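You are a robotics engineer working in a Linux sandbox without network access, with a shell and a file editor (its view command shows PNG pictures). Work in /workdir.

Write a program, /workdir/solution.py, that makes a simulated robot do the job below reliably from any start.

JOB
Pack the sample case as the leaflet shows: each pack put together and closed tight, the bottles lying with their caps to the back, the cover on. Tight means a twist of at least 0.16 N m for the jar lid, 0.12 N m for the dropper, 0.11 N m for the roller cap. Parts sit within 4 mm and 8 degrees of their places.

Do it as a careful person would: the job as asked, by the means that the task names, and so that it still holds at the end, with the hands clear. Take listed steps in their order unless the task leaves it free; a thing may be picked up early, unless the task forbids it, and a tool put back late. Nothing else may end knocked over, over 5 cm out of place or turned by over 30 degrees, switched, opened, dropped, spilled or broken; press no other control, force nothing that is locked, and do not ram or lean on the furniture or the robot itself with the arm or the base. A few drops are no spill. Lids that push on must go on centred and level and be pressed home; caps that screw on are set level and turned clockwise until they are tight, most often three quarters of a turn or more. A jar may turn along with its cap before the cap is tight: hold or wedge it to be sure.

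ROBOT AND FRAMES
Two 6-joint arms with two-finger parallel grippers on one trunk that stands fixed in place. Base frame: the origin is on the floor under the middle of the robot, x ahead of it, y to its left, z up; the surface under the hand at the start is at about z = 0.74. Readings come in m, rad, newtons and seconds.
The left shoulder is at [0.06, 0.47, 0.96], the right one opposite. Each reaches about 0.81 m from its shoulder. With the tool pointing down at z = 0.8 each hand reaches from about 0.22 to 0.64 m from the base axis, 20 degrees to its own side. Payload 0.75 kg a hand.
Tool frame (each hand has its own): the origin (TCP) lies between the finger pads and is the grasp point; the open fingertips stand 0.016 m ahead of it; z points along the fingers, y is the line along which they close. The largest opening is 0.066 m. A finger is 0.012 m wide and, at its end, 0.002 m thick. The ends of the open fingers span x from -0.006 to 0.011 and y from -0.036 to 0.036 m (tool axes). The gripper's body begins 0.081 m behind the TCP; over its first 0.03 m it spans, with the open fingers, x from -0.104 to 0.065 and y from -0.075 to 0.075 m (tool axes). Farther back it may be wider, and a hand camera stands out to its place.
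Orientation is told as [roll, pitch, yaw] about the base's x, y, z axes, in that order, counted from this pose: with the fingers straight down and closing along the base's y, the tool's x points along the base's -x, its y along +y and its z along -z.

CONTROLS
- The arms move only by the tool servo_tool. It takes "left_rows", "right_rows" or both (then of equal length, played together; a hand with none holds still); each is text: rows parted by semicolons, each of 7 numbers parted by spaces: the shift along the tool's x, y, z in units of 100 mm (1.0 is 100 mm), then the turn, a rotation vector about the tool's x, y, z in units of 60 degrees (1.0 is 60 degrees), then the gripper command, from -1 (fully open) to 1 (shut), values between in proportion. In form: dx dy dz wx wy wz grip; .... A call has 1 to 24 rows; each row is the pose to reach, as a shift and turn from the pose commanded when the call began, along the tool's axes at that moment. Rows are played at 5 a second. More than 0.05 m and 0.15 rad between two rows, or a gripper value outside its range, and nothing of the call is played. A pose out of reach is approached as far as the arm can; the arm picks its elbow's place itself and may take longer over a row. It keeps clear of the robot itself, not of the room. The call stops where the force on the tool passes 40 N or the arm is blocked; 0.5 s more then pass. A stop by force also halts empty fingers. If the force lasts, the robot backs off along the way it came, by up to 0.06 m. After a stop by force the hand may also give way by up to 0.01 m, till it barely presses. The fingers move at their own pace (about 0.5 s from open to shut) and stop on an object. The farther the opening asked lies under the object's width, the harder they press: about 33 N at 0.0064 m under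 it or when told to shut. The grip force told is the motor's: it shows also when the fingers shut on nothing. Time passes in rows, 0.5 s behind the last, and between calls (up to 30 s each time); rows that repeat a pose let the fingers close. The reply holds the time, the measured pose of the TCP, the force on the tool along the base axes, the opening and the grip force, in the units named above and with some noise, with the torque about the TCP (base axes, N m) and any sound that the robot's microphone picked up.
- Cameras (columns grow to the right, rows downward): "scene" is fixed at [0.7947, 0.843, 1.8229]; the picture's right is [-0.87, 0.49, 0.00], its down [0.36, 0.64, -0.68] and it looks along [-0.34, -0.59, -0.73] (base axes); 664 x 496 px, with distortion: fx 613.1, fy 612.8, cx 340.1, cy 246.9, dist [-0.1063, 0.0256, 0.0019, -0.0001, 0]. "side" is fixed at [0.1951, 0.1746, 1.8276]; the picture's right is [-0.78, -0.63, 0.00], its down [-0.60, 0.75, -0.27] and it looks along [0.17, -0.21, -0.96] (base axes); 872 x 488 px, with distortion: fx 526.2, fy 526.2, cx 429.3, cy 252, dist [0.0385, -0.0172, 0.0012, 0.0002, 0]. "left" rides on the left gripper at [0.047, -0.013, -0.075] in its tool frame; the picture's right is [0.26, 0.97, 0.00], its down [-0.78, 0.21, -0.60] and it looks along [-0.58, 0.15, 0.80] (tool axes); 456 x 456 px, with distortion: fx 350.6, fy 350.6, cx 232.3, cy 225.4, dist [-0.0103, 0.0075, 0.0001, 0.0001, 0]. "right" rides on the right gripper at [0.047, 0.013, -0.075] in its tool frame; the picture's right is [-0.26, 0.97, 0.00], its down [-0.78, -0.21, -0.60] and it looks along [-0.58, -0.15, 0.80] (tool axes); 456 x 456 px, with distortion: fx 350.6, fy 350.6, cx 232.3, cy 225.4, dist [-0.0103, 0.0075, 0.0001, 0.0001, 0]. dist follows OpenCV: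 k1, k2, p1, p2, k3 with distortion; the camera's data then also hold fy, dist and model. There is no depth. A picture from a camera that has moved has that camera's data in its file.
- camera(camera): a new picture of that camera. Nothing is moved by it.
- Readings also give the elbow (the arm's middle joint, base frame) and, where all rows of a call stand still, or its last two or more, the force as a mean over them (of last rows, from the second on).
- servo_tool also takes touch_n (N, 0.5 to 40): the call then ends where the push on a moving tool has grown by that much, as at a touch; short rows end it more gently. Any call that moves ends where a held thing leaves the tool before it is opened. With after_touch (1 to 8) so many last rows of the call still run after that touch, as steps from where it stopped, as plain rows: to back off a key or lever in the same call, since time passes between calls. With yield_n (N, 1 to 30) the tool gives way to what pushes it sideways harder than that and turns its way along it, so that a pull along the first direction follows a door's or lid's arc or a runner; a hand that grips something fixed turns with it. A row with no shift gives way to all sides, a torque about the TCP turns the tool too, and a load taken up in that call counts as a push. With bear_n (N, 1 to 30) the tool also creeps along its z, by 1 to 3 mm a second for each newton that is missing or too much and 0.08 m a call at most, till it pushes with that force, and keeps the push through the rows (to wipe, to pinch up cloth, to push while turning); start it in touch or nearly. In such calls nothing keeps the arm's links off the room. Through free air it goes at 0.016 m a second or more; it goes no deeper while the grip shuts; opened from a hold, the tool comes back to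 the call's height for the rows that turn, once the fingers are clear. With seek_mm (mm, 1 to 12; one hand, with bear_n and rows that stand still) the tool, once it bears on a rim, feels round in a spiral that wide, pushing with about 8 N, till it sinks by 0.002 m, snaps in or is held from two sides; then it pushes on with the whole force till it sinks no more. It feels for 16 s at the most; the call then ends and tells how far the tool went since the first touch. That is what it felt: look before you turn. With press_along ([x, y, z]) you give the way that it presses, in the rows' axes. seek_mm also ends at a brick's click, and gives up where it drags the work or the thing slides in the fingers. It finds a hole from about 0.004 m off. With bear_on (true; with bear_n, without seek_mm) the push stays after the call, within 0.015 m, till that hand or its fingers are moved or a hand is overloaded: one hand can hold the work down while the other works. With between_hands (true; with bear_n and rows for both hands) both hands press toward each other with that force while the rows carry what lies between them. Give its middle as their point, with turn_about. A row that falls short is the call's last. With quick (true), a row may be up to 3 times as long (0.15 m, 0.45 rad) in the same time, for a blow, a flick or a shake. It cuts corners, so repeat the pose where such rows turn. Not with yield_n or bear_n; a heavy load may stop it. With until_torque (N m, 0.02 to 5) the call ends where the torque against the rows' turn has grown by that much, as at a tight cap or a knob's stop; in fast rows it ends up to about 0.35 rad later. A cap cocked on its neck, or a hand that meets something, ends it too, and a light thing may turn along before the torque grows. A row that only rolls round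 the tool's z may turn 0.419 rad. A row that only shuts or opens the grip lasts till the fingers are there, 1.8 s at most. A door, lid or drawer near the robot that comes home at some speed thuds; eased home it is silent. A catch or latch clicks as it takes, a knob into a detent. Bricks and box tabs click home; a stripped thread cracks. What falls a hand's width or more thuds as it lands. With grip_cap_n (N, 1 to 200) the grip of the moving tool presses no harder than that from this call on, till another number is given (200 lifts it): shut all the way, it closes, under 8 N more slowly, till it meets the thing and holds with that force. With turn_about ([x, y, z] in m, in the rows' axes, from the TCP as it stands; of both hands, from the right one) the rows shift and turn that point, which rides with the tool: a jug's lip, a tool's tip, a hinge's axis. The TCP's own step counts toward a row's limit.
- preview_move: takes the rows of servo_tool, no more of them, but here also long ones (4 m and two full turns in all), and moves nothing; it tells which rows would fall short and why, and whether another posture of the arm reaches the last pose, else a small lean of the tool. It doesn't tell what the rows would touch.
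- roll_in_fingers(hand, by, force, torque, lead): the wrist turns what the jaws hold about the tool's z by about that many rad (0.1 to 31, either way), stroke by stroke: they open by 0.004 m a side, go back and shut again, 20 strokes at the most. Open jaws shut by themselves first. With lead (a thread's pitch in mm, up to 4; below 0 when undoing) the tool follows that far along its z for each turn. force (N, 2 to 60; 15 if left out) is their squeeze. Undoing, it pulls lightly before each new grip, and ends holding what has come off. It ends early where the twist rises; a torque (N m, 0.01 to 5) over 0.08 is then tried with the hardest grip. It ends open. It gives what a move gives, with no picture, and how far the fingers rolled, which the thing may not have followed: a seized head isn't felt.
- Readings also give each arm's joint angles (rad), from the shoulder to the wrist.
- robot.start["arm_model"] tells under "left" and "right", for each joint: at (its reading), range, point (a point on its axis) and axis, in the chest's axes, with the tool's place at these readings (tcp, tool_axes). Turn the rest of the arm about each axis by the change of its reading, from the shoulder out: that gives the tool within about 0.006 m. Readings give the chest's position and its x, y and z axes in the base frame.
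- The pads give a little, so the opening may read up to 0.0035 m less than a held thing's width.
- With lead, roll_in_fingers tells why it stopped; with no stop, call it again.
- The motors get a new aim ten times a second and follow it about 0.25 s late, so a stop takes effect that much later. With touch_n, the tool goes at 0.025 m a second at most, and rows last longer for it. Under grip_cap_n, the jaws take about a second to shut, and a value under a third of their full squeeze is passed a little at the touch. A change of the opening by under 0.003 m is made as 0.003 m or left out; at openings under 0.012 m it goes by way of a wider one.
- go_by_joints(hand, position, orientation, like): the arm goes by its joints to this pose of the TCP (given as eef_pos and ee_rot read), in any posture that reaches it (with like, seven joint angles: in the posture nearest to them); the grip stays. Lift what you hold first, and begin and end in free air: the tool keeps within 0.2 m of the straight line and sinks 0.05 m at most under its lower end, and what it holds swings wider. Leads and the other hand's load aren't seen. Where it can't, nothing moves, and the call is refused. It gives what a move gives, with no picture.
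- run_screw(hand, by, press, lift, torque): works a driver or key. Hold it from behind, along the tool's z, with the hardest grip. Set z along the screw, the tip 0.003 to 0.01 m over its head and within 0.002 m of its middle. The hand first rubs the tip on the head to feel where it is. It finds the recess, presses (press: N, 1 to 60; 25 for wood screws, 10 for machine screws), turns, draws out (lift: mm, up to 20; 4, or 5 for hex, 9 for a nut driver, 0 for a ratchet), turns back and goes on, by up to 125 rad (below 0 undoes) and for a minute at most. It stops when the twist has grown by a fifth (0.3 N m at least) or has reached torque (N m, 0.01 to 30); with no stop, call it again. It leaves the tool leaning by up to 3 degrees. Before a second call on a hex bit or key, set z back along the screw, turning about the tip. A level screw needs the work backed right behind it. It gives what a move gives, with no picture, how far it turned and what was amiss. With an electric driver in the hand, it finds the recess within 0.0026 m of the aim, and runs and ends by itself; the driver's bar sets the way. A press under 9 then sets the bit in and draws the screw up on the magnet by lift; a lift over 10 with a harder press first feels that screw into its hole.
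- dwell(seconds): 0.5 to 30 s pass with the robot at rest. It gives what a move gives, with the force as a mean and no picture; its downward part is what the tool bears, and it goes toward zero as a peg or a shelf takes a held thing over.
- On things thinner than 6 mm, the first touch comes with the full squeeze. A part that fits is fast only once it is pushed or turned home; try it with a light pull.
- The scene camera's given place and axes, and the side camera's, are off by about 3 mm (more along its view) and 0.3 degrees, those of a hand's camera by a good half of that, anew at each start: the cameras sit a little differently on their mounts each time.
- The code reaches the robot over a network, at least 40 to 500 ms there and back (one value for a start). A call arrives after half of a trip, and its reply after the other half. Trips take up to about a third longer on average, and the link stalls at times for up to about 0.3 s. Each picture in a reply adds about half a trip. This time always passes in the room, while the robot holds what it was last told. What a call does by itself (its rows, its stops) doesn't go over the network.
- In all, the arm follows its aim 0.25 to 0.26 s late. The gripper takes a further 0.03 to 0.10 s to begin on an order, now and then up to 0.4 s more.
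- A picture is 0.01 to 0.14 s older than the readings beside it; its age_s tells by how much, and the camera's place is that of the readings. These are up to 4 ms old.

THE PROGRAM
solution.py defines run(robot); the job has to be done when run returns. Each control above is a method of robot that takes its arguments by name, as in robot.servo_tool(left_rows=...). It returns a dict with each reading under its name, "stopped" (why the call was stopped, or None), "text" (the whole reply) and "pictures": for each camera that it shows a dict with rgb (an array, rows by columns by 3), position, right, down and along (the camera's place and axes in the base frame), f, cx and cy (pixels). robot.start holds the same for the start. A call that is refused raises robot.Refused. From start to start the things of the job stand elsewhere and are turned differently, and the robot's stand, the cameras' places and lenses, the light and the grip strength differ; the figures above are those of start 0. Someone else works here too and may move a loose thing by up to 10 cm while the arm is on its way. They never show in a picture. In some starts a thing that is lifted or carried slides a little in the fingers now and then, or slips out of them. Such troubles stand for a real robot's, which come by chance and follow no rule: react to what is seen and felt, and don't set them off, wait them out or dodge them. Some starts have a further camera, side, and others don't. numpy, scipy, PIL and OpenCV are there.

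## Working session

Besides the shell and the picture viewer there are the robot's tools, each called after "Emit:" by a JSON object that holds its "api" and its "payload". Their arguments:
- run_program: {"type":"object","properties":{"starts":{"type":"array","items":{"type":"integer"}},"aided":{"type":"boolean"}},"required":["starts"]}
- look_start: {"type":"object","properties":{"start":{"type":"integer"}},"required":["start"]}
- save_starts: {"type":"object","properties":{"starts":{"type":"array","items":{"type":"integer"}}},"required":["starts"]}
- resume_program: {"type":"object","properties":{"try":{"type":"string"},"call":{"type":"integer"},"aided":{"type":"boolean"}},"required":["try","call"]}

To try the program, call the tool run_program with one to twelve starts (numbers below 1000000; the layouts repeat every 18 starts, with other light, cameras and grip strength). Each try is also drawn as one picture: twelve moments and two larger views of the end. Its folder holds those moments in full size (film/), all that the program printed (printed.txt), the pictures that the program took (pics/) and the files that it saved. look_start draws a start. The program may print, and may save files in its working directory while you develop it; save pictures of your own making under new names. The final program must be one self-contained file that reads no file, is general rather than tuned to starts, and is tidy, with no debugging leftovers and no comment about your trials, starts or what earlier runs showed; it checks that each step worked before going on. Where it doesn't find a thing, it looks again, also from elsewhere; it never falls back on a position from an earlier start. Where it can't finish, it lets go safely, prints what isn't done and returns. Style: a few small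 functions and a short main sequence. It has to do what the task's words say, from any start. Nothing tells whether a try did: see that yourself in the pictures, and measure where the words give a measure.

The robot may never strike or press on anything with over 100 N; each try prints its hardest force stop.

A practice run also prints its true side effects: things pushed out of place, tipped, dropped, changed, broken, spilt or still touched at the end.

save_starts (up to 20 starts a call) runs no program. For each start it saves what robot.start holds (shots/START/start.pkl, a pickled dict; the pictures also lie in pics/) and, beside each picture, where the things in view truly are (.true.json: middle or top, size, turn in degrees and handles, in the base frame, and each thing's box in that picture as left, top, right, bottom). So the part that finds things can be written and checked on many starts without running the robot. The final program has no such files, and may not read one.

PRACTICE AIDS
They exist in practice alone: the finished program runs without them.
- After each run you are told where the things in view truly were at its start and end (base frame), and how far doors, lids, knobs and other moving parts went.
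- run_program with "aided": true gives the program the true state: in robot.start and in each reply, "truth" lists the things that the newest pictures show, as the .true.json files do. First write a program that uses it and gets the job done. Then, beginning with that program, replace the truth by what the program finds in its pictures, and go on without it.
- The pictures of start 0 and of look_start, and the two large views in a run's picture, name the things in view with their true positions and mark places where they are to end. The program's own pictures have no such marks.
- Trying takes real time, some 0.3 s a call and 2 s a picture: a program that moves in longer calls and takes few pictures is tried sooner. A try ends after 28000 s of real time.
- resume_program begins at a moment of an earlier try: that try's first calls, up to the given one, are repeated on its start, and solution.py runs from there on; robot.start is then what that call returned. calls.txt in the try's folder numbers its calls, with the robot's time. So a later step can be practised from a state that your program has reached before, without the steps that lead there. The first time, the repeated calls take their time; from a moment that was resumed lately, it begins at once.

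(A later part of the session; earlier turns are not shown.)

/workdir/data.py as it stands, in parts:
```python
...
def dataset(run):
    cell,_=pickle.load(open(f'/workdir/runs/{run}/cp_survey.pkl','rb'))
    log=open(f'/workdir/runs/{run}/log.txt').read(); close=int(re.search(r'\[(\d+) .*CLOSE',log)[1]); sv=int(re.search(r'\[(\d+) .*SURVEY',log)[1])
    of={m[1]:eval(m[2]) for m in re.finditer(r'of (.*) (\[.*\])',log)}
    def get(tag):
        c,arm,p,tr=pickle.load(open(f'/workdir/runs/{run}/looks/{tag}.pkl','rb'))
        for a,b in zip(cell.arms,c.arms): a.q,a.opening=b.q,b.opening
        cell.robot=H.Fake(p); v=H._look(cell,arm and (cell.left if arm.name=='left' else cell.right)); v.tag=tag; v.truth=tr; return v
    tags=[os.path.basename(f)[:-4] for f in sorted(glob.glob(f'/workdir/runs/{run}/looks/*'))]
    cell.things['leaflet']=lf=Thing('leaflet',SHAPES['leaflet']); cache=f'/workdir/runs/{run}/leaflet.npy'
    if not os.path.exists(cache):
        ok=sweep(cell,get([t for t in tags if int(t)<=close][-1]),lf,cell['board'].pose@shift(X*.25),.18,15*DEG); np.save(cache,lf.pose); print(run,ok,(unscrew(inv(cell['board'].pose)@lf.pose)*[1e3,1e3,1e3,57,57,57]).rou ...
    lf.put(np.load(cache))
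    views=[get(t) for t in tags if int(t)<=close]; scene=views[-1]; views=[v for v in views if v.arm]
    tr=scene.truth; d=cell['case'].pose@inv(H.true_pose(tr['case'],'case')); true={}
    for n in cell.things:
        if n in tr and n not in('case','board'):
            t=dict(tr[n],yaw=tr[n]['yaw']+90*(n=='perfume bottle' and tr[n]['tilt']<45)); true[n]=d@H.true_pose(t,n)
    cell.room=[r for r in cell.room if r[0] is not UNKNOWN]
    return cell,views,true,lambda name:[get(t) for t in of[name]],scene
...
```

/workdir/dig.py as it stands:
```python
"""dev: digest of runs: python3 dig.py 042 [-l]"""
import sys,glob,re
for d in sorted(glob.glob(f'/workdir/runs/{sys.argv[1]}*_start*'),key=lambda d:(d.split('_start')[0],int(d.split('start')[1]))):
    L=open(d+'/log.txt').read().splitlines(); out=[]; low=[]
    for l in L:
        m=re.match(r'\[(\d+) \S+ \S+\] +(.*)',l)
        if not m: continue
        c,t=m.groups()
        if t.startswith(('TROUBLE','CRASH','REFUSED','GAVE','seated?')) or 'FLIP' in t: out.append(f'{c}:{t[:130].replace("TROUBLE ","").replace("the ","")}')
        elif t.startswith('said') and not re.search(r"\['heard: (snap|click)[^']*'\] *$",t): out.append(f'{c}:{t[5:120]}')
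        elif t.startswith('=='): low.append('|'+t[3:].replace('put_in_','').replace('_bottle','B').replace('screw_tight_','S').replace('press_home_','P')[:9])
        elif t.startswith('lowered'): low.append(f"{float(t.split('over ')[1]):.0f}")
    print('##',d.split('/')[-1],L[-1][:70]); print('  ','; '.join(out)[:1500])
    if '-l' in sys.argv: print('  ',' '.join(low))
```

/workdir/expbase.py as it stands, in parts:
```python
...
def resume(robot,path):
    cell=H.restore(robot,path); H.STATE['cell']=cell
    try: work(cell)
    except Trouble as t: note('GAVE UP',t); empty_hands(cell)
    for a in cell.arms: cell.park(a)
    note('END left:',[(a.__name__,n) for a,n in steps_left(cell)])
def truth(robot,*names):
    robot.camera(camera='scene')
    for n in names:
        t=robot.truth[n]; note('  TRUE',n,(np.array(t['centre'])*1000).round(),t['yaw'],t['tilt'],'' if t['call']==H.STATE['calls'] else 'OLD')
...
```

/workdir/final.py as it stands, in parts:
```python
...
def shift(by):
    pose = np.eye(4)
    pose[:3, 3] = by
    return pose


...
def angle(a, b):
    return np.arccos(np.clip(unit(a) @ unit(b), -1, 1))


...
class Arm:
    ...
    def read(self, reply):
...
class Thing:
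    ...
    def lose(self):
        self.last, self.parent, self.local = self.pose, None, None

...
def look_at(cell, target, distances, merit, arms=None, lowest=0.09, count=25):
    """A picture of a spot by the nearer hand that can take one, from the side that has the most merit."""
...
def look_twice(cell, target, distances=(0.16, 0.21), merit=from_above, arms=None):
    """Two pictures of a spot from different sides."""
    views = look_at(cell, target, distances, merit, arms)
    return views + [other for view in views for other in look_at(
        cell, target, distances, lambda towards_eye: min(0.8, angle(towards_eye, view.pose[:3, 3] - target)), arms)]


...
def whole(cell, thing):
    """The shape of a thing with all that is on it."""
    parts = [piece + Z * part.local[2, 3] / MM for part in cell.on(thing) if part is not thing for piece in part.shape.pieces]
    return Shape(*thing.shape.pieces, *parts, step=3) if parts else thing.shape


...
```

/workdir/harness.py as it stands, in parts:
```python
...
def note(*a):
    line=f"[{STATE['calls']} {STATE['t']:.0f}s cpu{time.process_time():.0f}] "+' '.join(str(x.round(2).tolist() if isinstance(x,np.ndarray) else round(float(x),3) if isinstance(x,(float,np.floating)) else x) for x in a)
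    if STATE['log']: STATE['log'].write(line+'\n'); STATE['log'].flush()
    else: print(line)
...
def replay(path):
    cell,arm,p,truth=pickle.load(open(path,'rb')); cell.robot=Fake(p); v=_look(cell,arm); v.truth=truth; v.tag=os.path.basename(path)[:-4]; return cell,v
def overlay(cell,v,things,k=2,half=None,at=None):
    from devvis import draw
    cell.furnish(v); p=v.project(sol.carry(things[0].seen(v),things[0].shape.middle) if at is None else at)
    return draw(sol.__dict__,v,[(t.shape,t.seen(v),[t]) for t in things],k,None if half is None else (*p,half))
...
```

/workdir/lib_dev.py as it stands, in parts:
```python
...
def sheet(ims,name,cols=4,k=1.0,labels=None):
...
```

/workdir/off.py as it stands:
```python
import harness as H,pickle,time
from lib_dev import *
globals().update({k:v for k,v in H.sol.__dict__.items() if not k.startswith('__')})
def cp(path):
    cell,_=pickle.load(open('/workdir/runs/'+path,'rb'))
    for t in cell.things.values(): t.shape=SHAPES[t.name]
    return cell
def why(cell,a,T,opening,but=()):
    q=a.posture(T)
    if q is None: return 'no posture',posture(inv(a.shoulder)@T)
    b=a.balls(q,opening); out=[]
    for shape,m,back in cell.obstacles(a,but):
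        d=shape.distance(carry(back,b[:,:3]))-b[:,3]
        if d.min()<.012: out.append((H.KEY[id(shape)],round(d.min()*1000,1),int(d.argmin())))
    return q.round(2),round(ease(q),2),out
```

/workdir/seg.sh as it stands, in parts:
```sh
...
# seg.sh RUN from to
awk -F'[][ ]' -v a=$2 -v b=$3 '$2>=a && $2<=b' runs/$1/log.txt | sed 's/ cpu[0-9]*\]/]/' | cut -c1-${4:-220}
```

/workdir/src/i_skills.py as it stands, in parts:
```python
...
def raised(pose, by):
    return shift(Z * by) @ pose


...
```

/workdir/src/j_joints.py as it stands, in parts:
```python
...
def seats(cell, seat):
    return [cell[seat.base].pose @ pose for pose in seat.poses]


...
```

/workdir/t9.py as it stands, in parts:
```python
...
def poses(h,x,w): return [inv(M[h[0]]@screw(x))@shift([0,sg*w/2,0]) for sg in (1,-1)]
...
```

Emit:
{"api": "run_program", "payload": {"starts": [3,5,9,11], "aided": true}}

```text
start 3: the program ran to its end; ended at 1909 s after 1076 calls; force stops 0; side effects: none; picture: runs/044_start3/film.png
truly, at the start (base frame, m): cream jar middle [0.373, 0.456, 0.766], turned 72.0 degrees; inner cup middle [0.316, 0.32, 0.764], turned -117.0 degrees; jar liner middle [0.362, 0.242, 0.754], turned -90.0 degrees; dropper bottle middle [0.396, -0.22, 0.788], turned -113.0 degrees; roller bottle middle [0.549, -0.358, 0.781], turned 69.0 degrees; perfume bottle middle [0.329, -0.065, 0.791], turned 6.0 degrees; powder compact middle [0.379, -0.341, 0.759], turned 10.0 degrees; case cover middle [0.56, 0.394, 0.787], turned 74.0 degrees; jar lid middle [0.342, 0.109, 0.758], turned -85.0 degrees; dropper middle [0.537, -0.18, 0.809], turned -90.0 degrees; roller insert middle [0.358, 0.013, 0.757], turned -37.0 degrees; roller cap middle [0.335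, -0.21, 0.76], turned -115.0 degrees; perfume cap middle [0.452, -0.385, 0.763], turned -23.0 degrees; dropper hanger middle [0.537, -0.18, 0.782], turned -90.0 degrees; kitting board middle [0.452, 0.02, 0.745], turned -90.0 degrees; sample case middle [0.497, 0.02, 0.763], turned -90.0 degrees
truly, at the end (base frame, m): cream jar middle [0.529, 0.103, 0.778], turned -178.0 degrees; inner cup middle [0.528, 0.104, 0.781], turned 56.0 degrees; jar liner middle [0.529, 0.104, 0.793], turned 129.0 degrees; dropper bottle middle [0.481, 0.037, 0.778], turned 88.0 degrees; roller bottle middle [0.489, -0.009, 0.777], turned 90.0 degrees; perfume bottle middle [0.329, -0.065, 0.791], turned 6.0 degrees; powder compact middle [0.379, -0.341, 0.759], turned 10.0 degrees; case cover middle [0.56, 0.394, 0.787], turned 74.0 degrees; jar lid middle [0.529, 0.103, 0.793], turned 11.0 degrees; dropper middle [0.5, 0.036, 0.778], turned -92.0 degrees; roller cap middle [0.523, -0.009, 0.777], turned 90.0 degrees; perfume cap middle [0.452, -0.385, 0.763], turned -23.0 degrees; dropper hanger middle [0.537, -0.18, 0.782], turned -90.0 degrees
Stopped: found no way to take the roller bottle. Not done: put_in (roller bottle), put_in (perfume cap), press_home (perfume cap), put_in (perfume bottle), put_in (compact), put_in (cover)

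start 5: the program ran to its end; ended at 2297 s after 1319 calls; force stops 0; side effects: none; picture: runs/044_start5/film.png
truly, at the start (base frame, m): cream jar middle [0.368, 0.344, 0.766], turned -170.0 degrees; inner cup middle [0.428, 0.255, 0.764], turned -171.0 degrees; jar liner middle [0.367, 0.133, 0.754], turned 52.0 degrees; dropper bottle middle [0.386, -0.468, 0.788], turned -90.0 degrees; roller bottle middle [0.644, -0.332, 0.781], turned -39.0 degrees; perfume bottle middle [0.577, -0.344, 0.791], turned 136.0 degrees; powder compact middle [0.367, -0.3, 0.759], turned 37.0 degrees; case cover middle [0.557, 0.26, 0.787], turned -90.0 degrees; jar lid middle [0.413, 0.042, 0.758], turned 53.0 degrees; dropper middle [0.587, -0.23, 0.809], turned -90.0 degrees; roller insert middle [0.412, -0.147, 0.757], turned -70.0 degrees; roller cap middle [0.593, -0.427, 0.76], turned 80.0 degrees; perfume cap middle [0.378, -0.22, 0.763], turned -114.0 degrees; kitting board middle [0.502, -0.03, 0.745], turned -90.0 degrees; sample case middle [0.547, -0.03, 0.763], turned -90.0 degrees; dropper hanger middle [0.587, -0.23, 0.782], turned -90.0 degrees
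truly, at the end (base frame, m): cream jar middle [0.579, 0.054, 0.778], turned 135.0 degrees; inner cup middle [0.579, 0.054, 0.781], turned 167.0 degrees; jar liner middle [0.58, 0.054, 0.793], turned 34.0 degrees; dropper bottle middle [0.53, -0.012, 0.778], turned 90.0 degrees; roller bottle middle [0.537, -0.059, 0.777], turned -90.0 degrees; perfume bottle middle [0.543, -0.113, 0.776], turned 90.0 degrees; powder compact middle [0.507, 0.054, 0.776], turned -180.0 degrees; case cover middle [0.545, -0.03, 0.793], turned -90.0 degrees; jar lid middle [0.579, 0.054, 0.793], turned -18.0 degrees; dropper middle [0.55, -0.012, 0.778], turned -90.0 degrees; roller insert middle [0.57, -0.059, 0.777], turned 90.0 degrees; roller cap middle [0.571, -0.059, 0.777], turned -90.0 degrees; perfume cap middle [0.576, -0.113, 0.776], turned -90.0 degrees

start 9: the program ran to its end; ended at 1835 s after 1039 calls; force stops 0; side effects: none; picture: runs/044_start9/film.png
truly, at the start (base frame, m): cream jar middle [0.297, 0.413, 0.766], turned -32.0 degrees; inner cup middle [0.513, 0.192, 0.764], turned 48.0 degrees; jar liner middle [0.289, 0.138, 0.754], turned -60.0 degrees; dropper bottle middle [0.392, -0.149, 0.788], turned 37.0 degrees; roller bottle middle [0.264, -0.253, 0.781], turned 116.0 degrees; perfume bottle middle [0.311, -0.074, 0.791], turned 41.0 degrees; powder compact middle [0.287, -0.409, 0.759], turned -12.0 degrees; case cover middle [0.455, 0.382, 0.787], turned 88.0 degrees; jar lid middle [0.297, 0.037, 0.758], turned 128.0 degrees; dropper middle [0.487, -0.18, 0.809], turned -90.0 degrees; roller insert middle [0.516, -0.368, 0.757], turned 38.0 degrees; roller cap middle [0.344, -0.417, 0.76], turned 4.0 degrees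; perfume cap middle [0.453, -0.401, 0.763], turned 29.0 degrees; dropper hanger middle [0.487, -0.18, 0.782], turned -90.0 degrees; kitting board middle [0.402, 0.02, 0.745], turned -90.0 degrees; sample case middle [0.447, 0.02, 0.763], turned -90.0 degrees
truly, at the end (base frame, m): cream jar middle [0.479, 0.103, 0.778], turned -47.0 degrees; inner cup middle [0.479, 0.103, 0.781], turned -99.0 degrees; jar liner middle [0.48, 0.103, 0.793], turned 174.0 degrees; dropper bottle middle [0.43, 0.036, 0.778], turned -89.0 degrees; roller bottle middle [0.439, -0.011, 0.777], turned -90.0 degrees; perfume bottle middle [0.311, -0.074, 0.791], turned 41.0 degrees; powder compact middle [0.287, -0.409, 0.759], turned -12.0 degrees; case cover middle [0.455, 0.382, 0.787], turned 88.0 degrees; jar lid middle [0.479, 0.103, 0.793], turned 127.0 degrees; dropper middle [0.45, 0.036, 0.778], turned 91.0 degrees; roller insert middle [0.472, -0.011, 0.777], turned 91.0 degrees; roller cap middle [0.473, -0.011, 0.777], turned 80.0 degrees; perfume cap middle [0.453, -0.401, 0.763], turned 29.0 degrees; dropper hanger middle [0.487, -0.18, 0.782], turned -90.0 degrees
Stopped: found no way to take the roller bottle. Not done: put_in (roller bottle), put_in (perfume cap), press_home (perfume cap), put_in (perfume bottle), put_in (compact), put_in (cover)

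start 11: the program ran to its end; ended at 2045 s after 1244 calls; force stops 0; side effects: none; picture: runs/044_start11/film.png
truly, at the start (base frame, m): cream jar middle [0.314, 0.474, 0.763], turned -32.0 degrees; inner cup middle [0.361, 0.351, 0.764], turned 141.0 degrees; jar liner middle [0.318, 0.165, 0.754], turned -23.0 degrees; dropper bottle middle [0.444, -0.259, 0.788], turned 146.0 degrees; roller bottle middle [0.357, -0.291, 0.781], turned -112.0 degrees; perfume bottle middle [0.389, -0.355, 0.791], turned 177.0 degrees; powder compact middle [0.436, -0.158, 0.759], turned 1.0 degrees; case cover middle [0.519, 0.37, 0.787], turned 93.0 degrees; jar lid middle [0.369, 0.034, 0.758], turned -148.0 degrees; dropper middle [0.537, -0.18, 0.809], turned -90.0 degrees; roller insert middle [0.417, -0.407, 0.757], turned 84.0 degrees; roller cap middle [0.345, -0.412, 0.76], turned -111.0 degrees; perfume cap middle [0.415, -0.315, 0.763], turned -90.0 degrees; kitting board middle [0.452, 0.02, 0.745], turned -90.0 degrees; sample case middle [0.497, 0.02, 0.763], turned -90.0 degrees; dropper hanger middle [0.537, -0.18, 0.782], turned -90.0 degrees
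truly, at the end (base frame, m): cream jar middle [0.528, 0.102, 0.778], turned -146.0 degrees; inner cup middle [0.529, 0.102, 0.781], turned 113.0 degrees; jar liner middle [0.529, 0.102, 0.793], turned 124.0 degrees; dropper bottle middle [0.481, 0.036, 0.779], turned 90.0 degrees; roller bottle middle [0.487, -0.011, 0.777], turned 90.0 degrees; perfume bottle middle [0.494, -0.065, 0.776], turned -90.0 degrees; powder compact middle [0.457, 0.102, 0.776], turned 0.0 degrees; case cover middle [0.495, 0.018, 0.793], turned -89.0 degrees; jar lid middle [0.528, 0.102, 0.793], turned -103.0 degrees; dropper middle [0.5, 0.036, 0.779], turned -90.0 degrees; roller insert middle [0.521, -0.011, 0.777], turned -90.0 degrees; roller cap middle [0.521, -0.011, 0.777], turned 91.0 degrees; perfume cap middle [0.526, -0.065, 0.776], turned -90.0 degrees; dropper hanger middle [0.537, -0.18, 0.782], turned -90.0 degrees
```

```bash
cd /workdir; python3 dig.py 044 -l; for s in 3 9; do n=$(grep -n "seated? roller bottle" runs/044_start$s/log.txt | head -1 | cut -d: -f1); sed -n "$((n-18)),$((n+2))p" runs/044_start$s/log.txt | sed 's/ cpu[0-9]*\]/]/' | cut -c1-190; done
```

```text
## 044_start3 [1076 1908s cpu258] END left: [('put_in', 'roller bottle'), ('put_in',
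   228:ends roller cap [[0.53, 0.11], [0.77, 0.01]] FLIP; 284:seated? jar 7.562 2.157; 524:seated? jar 10.631 1.42; 725:seated? dropper bottle 4.56 3.734; 976:seated? roller bottle 4.062 9.345; 976:roller bottle does not seem to be in its seat; 1028:seated? roller bottle 5.087 5.129; 1028:roller bottle does not seem to be in its seat; 1038:found no way to take roller bottle; 1046:found no way to take roller bottle; 1054:found no way to take roller bottle; 1062:found no way to take roller bottle; 1073:found no way to take roller bottle
   |surveyed |jar 2 |cup 13 |liner 7 |lid 3 |Slid |jar 2 |dropper 5 |Sdropper |dropperB 10 |insert 4 |Pinsert 5 |roller_ca 2 |Sroller_c |rollerB 1 0 4 |rollerB -0 -0 5 |rollerB |rollerB |rollerB |rollerB |rollerB
## 044_start5 [1319 2297s cpu247] END left: []
   304:seated? jar 10.755 0.875; 559:seated? jar 11.109 0.86; 761:seated? dropper bottle 6.496 1.985; 1040:seated? roller bottle 4.127 1.296; 1182:seated? perfume bottle 7.504 0.78; 1258:seated? compact 12.369 0.503; 1317:seated? cover 9.497 0.516
   |surveyed |jar 3 |cup 9 |liner 7 |lid 10 2 |Slid |jar 2 |dropper 14 5 |Sdropper |dropperB 5 |insert -2 9 9 3 |Pinsert 4 |roller_ca 2 |Sroller_c |rollerB -1 0 4 |perfume_c 1 |Pperfume_ 3 |perfumeB 1 -1 -1 8 |compact 4 4 |cover 2
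## 044_start9 [1039 1835s cpu226] END left: [('put_in', 'roller bottle'), ('put_in',
   319:seated? jar 8.79 1.39; 535:seated? jar 9.13 0.957; 715:seated? dropper bottle 5.598 3.875; 988:seated? roller bottle 4.961 5.735; 988:roller bottle does not seem to be in its seat; 996:found no way to take roller bottle; 1004:found no way to take roller bottle; 1012:found no way to take roller bottle; 1020:found no way to take roller bottle; 1028:found no way to take roller bottle; 1036:found no way to take roller bottle
   |surveyed |jar 2 |cup 6 |liner 6 |lid 2 |Slid |jar 2 |dropper 13 13 12 4 |Sdropper |dropperB 5 |insert 9 9 4 |Pinsert 5 |roller_ca 5 2 |Sroller_c |rollerB 2 0 3 |rollerB |rollerB |rollerB |rollerB |rollerB |rollerB
## 044_start11 [1244 2045s cpu216] END left: []
   302:seated? jar 10.119 1.171; 515:seated? jar 9.419 1.505; 700:seated? dropper bottle 5.38 4.114; 977:seated? roller bottle 3.55 -0.414; 1113:seated? perfume bottle 8.202 0.162; 1184:seated? compact 9.424 2.181; 1243:seated? cover 8.683 0.218
   |surveyed |jar 2 |cup 7 |liner 6 |lid 2 |Slid |jar 2 |dropper 4 |Sdropper |dropperB 4 |insert 1 |Pinsert 5 |roller_ca 4 2 |Sroller_c |rollerB -1 -1 4 |perfume_c 2 |Pperfume_ 4 |perfumeB 3 -2 -2 7 |compact 2 9 1 |cover 1
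[939 1691s]   held roller bottle [7.58, 7.51, 6.76] 0.81 [0.9, -0.3, 0.7, 0.4, -0.2, -1.4]
[946 1709s]   held roller bottle [7.11, 7.06, 6.76] 0.772 [-0.3, -0.6, -0.1, 0.3, 0.3, 0.4]
[954 1729s]   adjust ('roller bottle', [-0.8, -0.0, 1.1, -0.0, -1.6, 0.0], 0.35) ('case', [0.1, -0.4, 0.1, 0.0, -0.0, -0.2], 0.53) [43, 0, 22, 45, 0, 37, 432, 1, 0, 0, 97, 56, 29, 400, 0, 0,
[954 1729s]   adjust ('roller bottle', [-0.0, -0.0, 0.1, -0.0, -0.1, 0.0], 0.37) ('case', [-0.1, -0.0, 0.0, -0.0, -0.0, -0.0], 0.51) [45, 0, 20, 39, 0, 40, 435, 1, 0, 0, 98, 56, 28, 402, 0, 
[954 1729s]     true? roller bottle d=[-6.6, -9.2, 0.7] tilt 92/91 yaw 1/91 case d=[-7.3, -9.3, 0.1] tilt 0/0
[954 1729s]   adjust ('roller bottle', [0.6, -0.0, -0.8, 0.0, 0.8, -0.1], 0.53) ('case', [-0.2, -0.7, 0.7, 0.0, -0.0, -0.2], 0.48) [55, 0, 58, 40, 0, 22, 34, 0, 42, 103, 19, 0, 0, 109, 15, 4
[954 1729s]   adjust ('roller bottle', [0.0, 0.0, -0.1, 0.0, -0.1, -0.0], 0.54) ('case', [-0.2, -0.0, -0.1, 0.0, -0.0, -0.1], 0.46) [57, 0, 58, 38, 0, 25, 36, 0, 40, 103, 3, 0, 0, 109, 15, 4
[954 1729s]     true? roller bottle d=[-6.0, -9.7, 1.4] tilt 91/91 yaw 1/91 case d=[-7.7, -10.0, 0.7] tilt 0/0
[961 1737s]     lowered [0.1, -1.6, -1.8, -0.3] [0.64, 0.53, -0.53] tips 27.69 over 0.533
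[963 1739s]     lowered [-0.5, -0.9] [1.14, -0.19, -0.06] tips 27.23 over 0.063
[966 1742s]     lowered [-0.1, -0.7, -1.6] [-0.99, -1.45, -4.25] tips 21.534 over 4.252
[976 1759s]   adjust ('case', [-0.2, -0.8, 0.0, 0.0, -0.0, 0.4], 0.55) [375, 17, 0, 0, 105, 66, 69, 333, 12, 0, 0, 89, 43, 35]
[976 1759s]   adjust ('roller bottle', [0.9, 0.4, 0.0, 0.1, -1.2, -2.2], 0.34) [61, 0, 51, 40, 0, 34]
[976 1759s]   adjust ('roller bottle', [-0.0, -0.5, -0.8, -0.0, 0.3, -0.2], 0.4) [63, 0, 50, 74, 0, 39]
[976 1759s]   adjust ('roller bottle', [0.2, -0.6, 2.0, 0.2, 0.2, -0.2], 0.38) [65, 0, 54, 78, 0, 36]
[976 1759s]   adjust ('roller bottle', [0.2, -0.6, 2.0, 0.2, 0.2, -0.2], 0.38) [65, 0, 54, 76, 0, 36]
[976 1759s]   adjust ('roller bottle', [-0.1, -0.6, 0.1, -0.1, 1.2, -0.6], 0.33) [63, 0, 51, 62, 0, 30]
[976 1759s]   adjust ('roller bottle', [-0.2, -0.8, -0.1, 0.0, -1.4, 0.3], 0.32) [62, 0, 56, 44, 0, 50]
[976 1759s] seated? roller bottle 4.062 9.345
[976 1759s]     true? roller bottle d=[-5.0, -9.4, 9.1] tilt 90/90 yaw -0/91
[976 1759s] TROUBLE the roller bottle does not seem to be in its seat
[954 1704s]   held roller bottle [5.38, 5.36, 5.06] 0.605 [-0.3, -0.0, 1.4, 0.0, 0.1, -0.0]
[960 1721s]   held roller bottle [5.69, 5.64, 5.34] 0.631 [0.4, -0.2, 0.1, 0.1, 0.5, -0.1]
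[967 1736s]   adjust ('roller bottle', [-0.3, -0.5, 0.6, -0.0, -1.5, 0.2], 0.44) ('case', [0.1, 0.5, 0.1, -0.0, 0.0, -0.0], 0.46) [43, 0, 40, 38, 0, 16, 397, 0, 0, 0, 123, 44, 44, 495, 1, 0,
[967 1736s]   adjust ('roller bottle', [-0.1, -0.1, 0.1, -0.0, 0.0, 0.1], 0.44) ('case', [-0.1, 0.1, 0.0, -0.0, 0.0, -0.0], 0.45) [43, 0, 39, 41, 0, 16, 395, 0, 0, 0, 122, 51, 44, 493, 1, 0,
[967 1736s]     true? roller bottle d=[-1.4, -1.0, 1.2] tilt 91/90 yaw -0/-89 case d=[-1.0, 0.6, 0.1] tilt 0/0
[967 1736s]   adjust ('roller bottle', [0.2, 0.5, -0.3, -0.2, 0.6, -0.4], 0.49) ('case', [-0.5, -0.6, 0.3, -0.0, -0.0, -0.1], 0.45) [62, 0, 59, 39, 0, 42, 41, 0, 13, 106, 14, 0, 0, 64, 25, 6
[967 1736s]   adjust ('roller bottle', [0.0, 0.1, -0.1, -0.1, 0.0, -0.1], 0.48) ('case', [-0.1, -0.1, 0.1, -0.0, -0.0, -0.1], 0.47) [62, 0, 59, 39, 0, 41, 42, 0, 13, 106, 1, 0, 0, 64, 16, 66
[967 1736s]     true? roller bottle d=[-1.2, -1.6, 1.4] tilt 90/90 yaw 0/-89 case d=[-1.6, -0.1, 0.5] tilt 0/0
[972 1743s]     lowered [-0.8, -1.9, -1.2, -2.3] [-0.02, -0.26, -1.63] tips 31.254 over 1.631
[974 1745s]     lowered [-1.6, -0.4] [1.53, 0.0, -0.4] tips 30.034 over 0.399
[977 1748s]     lowered [-0.4, 0.0, -1.5] [-0.54, -0.55, -3.13] tips 22.72 over 3.128
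[988 1764s]   adjust ('case', [-0.0, -1.0, -0.0, -0.0, 0.0, -0.1], 0.33) [319, 29, 0, 0, 106, 48, 43, 394, 15, 0, 0, 54, 51, 46]
[988 1764s]   adjust ('roller bottle', [-0.8, -0.3, 1.0, 0.4, 0.2, -0.7], 0.44) [50, 0, 32, 58, 0, 39]
[988 1764s]   adjust ('roller bottle', [-0.3, -0.8, -0.7, -0.2, -2.9, -1.0], 0.24) [75, 0, 51, 68, 0, 36]
[988 1764s]   adjust ('roller bottle', [-0.9, -1.4, -1.4, 0.5, 1.6, 0.1], 0.48) [80, 0, 41, 61, 0, 28]
[988 1764s]   adjust ('roller bottle', [-1.0, -1.4, -1.4, 0.3, 1.7, 0.0], 0.47) [80, 0, 40, 63, 0, 31]
[988 1764s]   adjust ('roller bottle', [-1.3, -1.8, -1.1, 0.1, -2.8, 0.6], 0.4) [81, 0, 34, 64, 0, 28]
[988 1764s]   adjust ('roller bottle', [-0.8, -1.0, -1.0, 0.5, 2.6, -1.5], 0.39) [56, 0, 48, 51, 0, 33]
[988 1764s] seated? roller bottle 4.961 5.735
[988 1764s]     true? roller bottle d=[-2.1, -1.3, 3.6] tilt 92/90 yaw -1/-90
[988 1764s] TROUBLE the roller bottle does not seem to be in its seat
```

```bash
cd /workdir; python3 - <<'EOF'
from off import *
ims=[];labs=[]
for run,last in (('044_start3',976),('044_start9',988),('044_start5',761),('044_start11',700)):
    fs=[f for f in sorted(glob.glob(f'runs/{run}/looks/*')) if int(f[-8:-4])<=last][-2:]
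    n='roller bottle' if last>900 else 'dropper bottle'
    for f in fs:
        cell,v=H.replay(f); t=cell[n]; t.put(seats(cell,SEATS[n])[0],cell['case'])
        ims.append(H.overlay(cell,v,cell.on(t),2,95)); labs.append(run[-6:]+f[-8:-4])
sheet(ims,'a',4,1,labs)
EOF
```

```text
(no output)
```

View /workdir/view/a.png

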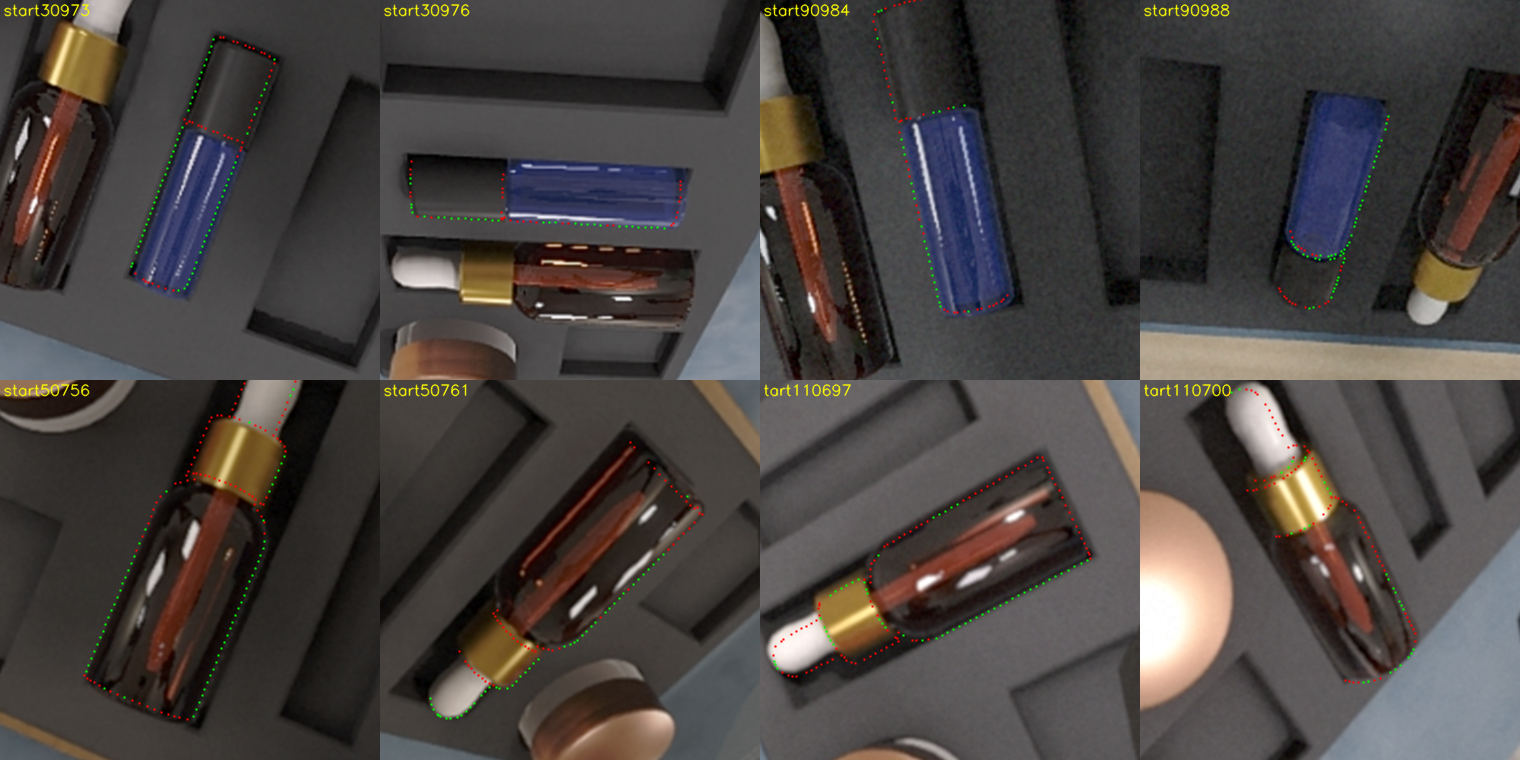

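```bash
cd /workdir; ls runs/044_start11/cp*dropper_bottle* runs/044_start9/cp*dropper_bottle*; cat > exp.py <<'EOF'
def go(robot):
    S=H.sol; import os
    n=int(os.getcwd().split('start')[-1]) if 'start' in os.getcwd() else None
    OFF={'dropper bottle':(6,0),'roller bottle':(5,0),'perfume bottle':(5,0),'compact':(4,0)}
    run='044_start11'
    if open('/workdir/which.txt').read().strip()=='9': OFF={'dropper bottle':(-6,0),'roller bottle':(-5,0),'perfume bottle':(0,4),'compact':(0,-4)}; run='044_start9'
    real=dict(SEATS)
    for k,(x,y) in OFF.items(): SEATS[k]=SEATS[k]._replace(poses=[shift([x*MM,y*MM,0])@p for p in SEATS[k].poses],lead=(),play=.03,entry=SEATS[k].entry+.004)
    def check_seat(cell,arm,thing,seat):
        if seat.base!='case': return
        at=thing.middle; local=real[thing.name].poses[0]; thing.lose(); r=whole(cell,thing).radius
        for k in range(2):
            look_twice(cell,at,np.array([.14,.19])+r); note('PAIR',thing.name,'std')
        for k in range(2):
            for side in (Y,-Y): look_at(cell,at,np.array([.14,.19])+r,lambda e:-angle(e,side*.75+Z),count=60)
            note('PAIR',thing.name,'sides')
        note('TRUTH',robot.truth[thing.name]); thing.parent,thing.local=cell['case'],raised(local,.004)
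    S.check_seat=check_seat; JOB.pop()
    resume(robot,run+'/cp_*put_in_dropper_bottle.pkl')
EOF
echo 11 > which.txt
```

```text
runs/044_start11/cp_0647_put_in_dropper_bottle.pkl
runs/044_start9/cp_0665_put_in_dropper_bottle.pkl
```

```bash
cd /workdir; ls; cat exp.py; cat which.txt; wc -l src/*.py
```

```text
__pycache__
bench.py
bheld.py
build.py
cal005.pkl
casefits.pkl
collect1.py
crops.py
data.py
devrob.py
devvis.py
dig.py
dims.py
dry.py
dry.txt
ed.py
exp.py
exp_cap.py
exp_jar.py
expbase.py
final.py
fitkin.py
fitpack.py
harness.py
kin.py
last.sh
lib_dev.py
lk.py
loader.py
looks.py
off.py
p1.py
pics
plot.py
rect.py
runs
seg.sh
sfm.py
sh.py
shots
solution.py
src
src_ctx7
src_ctx8
src_ctx9
start0
t1.py
t10.py
t11.py
t12.py
t13.py
t14.py
t15.py
t16.py
t17.py
t18.py
t19.py
t2.py
t20.py
t21.py
t22.py
t23.py
t24.py
t25.py
t26.py
t27.py
t28.py
t29.py
t3.py
t30.py
t31.py
t32.py
t33.py
t4.py
t5.py
t6.py
t7.py
t8.py
t9.py
tfaint.py
tins.py
view
which.txt
def go(robot):
    S=H.sol; import os
    n=int(os.getcwd().split('start')[-1]) if 'start' in os.getcwd() else None
    OFF={'dropper bottle':(6,0),'roller bottle':(5,0),'perfume bottle':(5,0),'compact':(4,0)}
    run='044_start11'
    if open('/workdir/which.txt').read().strip()=='9': OFF={'dropper bottle':(-6,0),'roller bottle':(-5,0),'perfume bottle':(0,4),'compact':(0,-4)}; run='044_start9'
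    real=dict(SEATS)
    for k,(x,y) in OFF.items(): SEATS[k]=SEATS[k]._replace(poses=[shift([x*MM,y*MM,0])@p for p in SEATS[k].poses],lead=(),play=.03,entry=SEATS[k].entry+.004)
    def check_seat(cell,arm,thing,seat):
        if seat.base!='case': return
        at=thing.middle; local=real[thing.name].poses[0]; thing.lose(); r=whole(cell,thing).radius
        for k in range(2):
            look_twice(cell,at,np.array([.14,.19])+r); note('PAIR',thing.name,'std')
        for k in range(2):
            for side in (Y,-Y): look_at(cell,at,np.array([.14,.19])+r,lambda e:-angle(e,side*.75+Z),count=60)
            note('PAIR',thing.name,'sides')
        note('TRUTH',robot.truth[thing.name]); thing.parent,thing.local=cell['case'],raised(local,.004)
    S.check_seat=check_seat; JOB.pop()
    resume(robot,run+'/cp_*put_in_dropper_bottle.pkl')
11
   154 src/a_geom.py
    83 src/b_kin.py
   139 src/c_vision.py
   171 src/d_arm.py
    88 src/e_things.py
   167 src/f_cell.py
   124 src/g_calib.py
   111 src/h_measure.py
   320 src/i_skills.py
   318 src/j_joints.py
   345 src/k_find.py
   177 src/l_job.py
  2197 total
```

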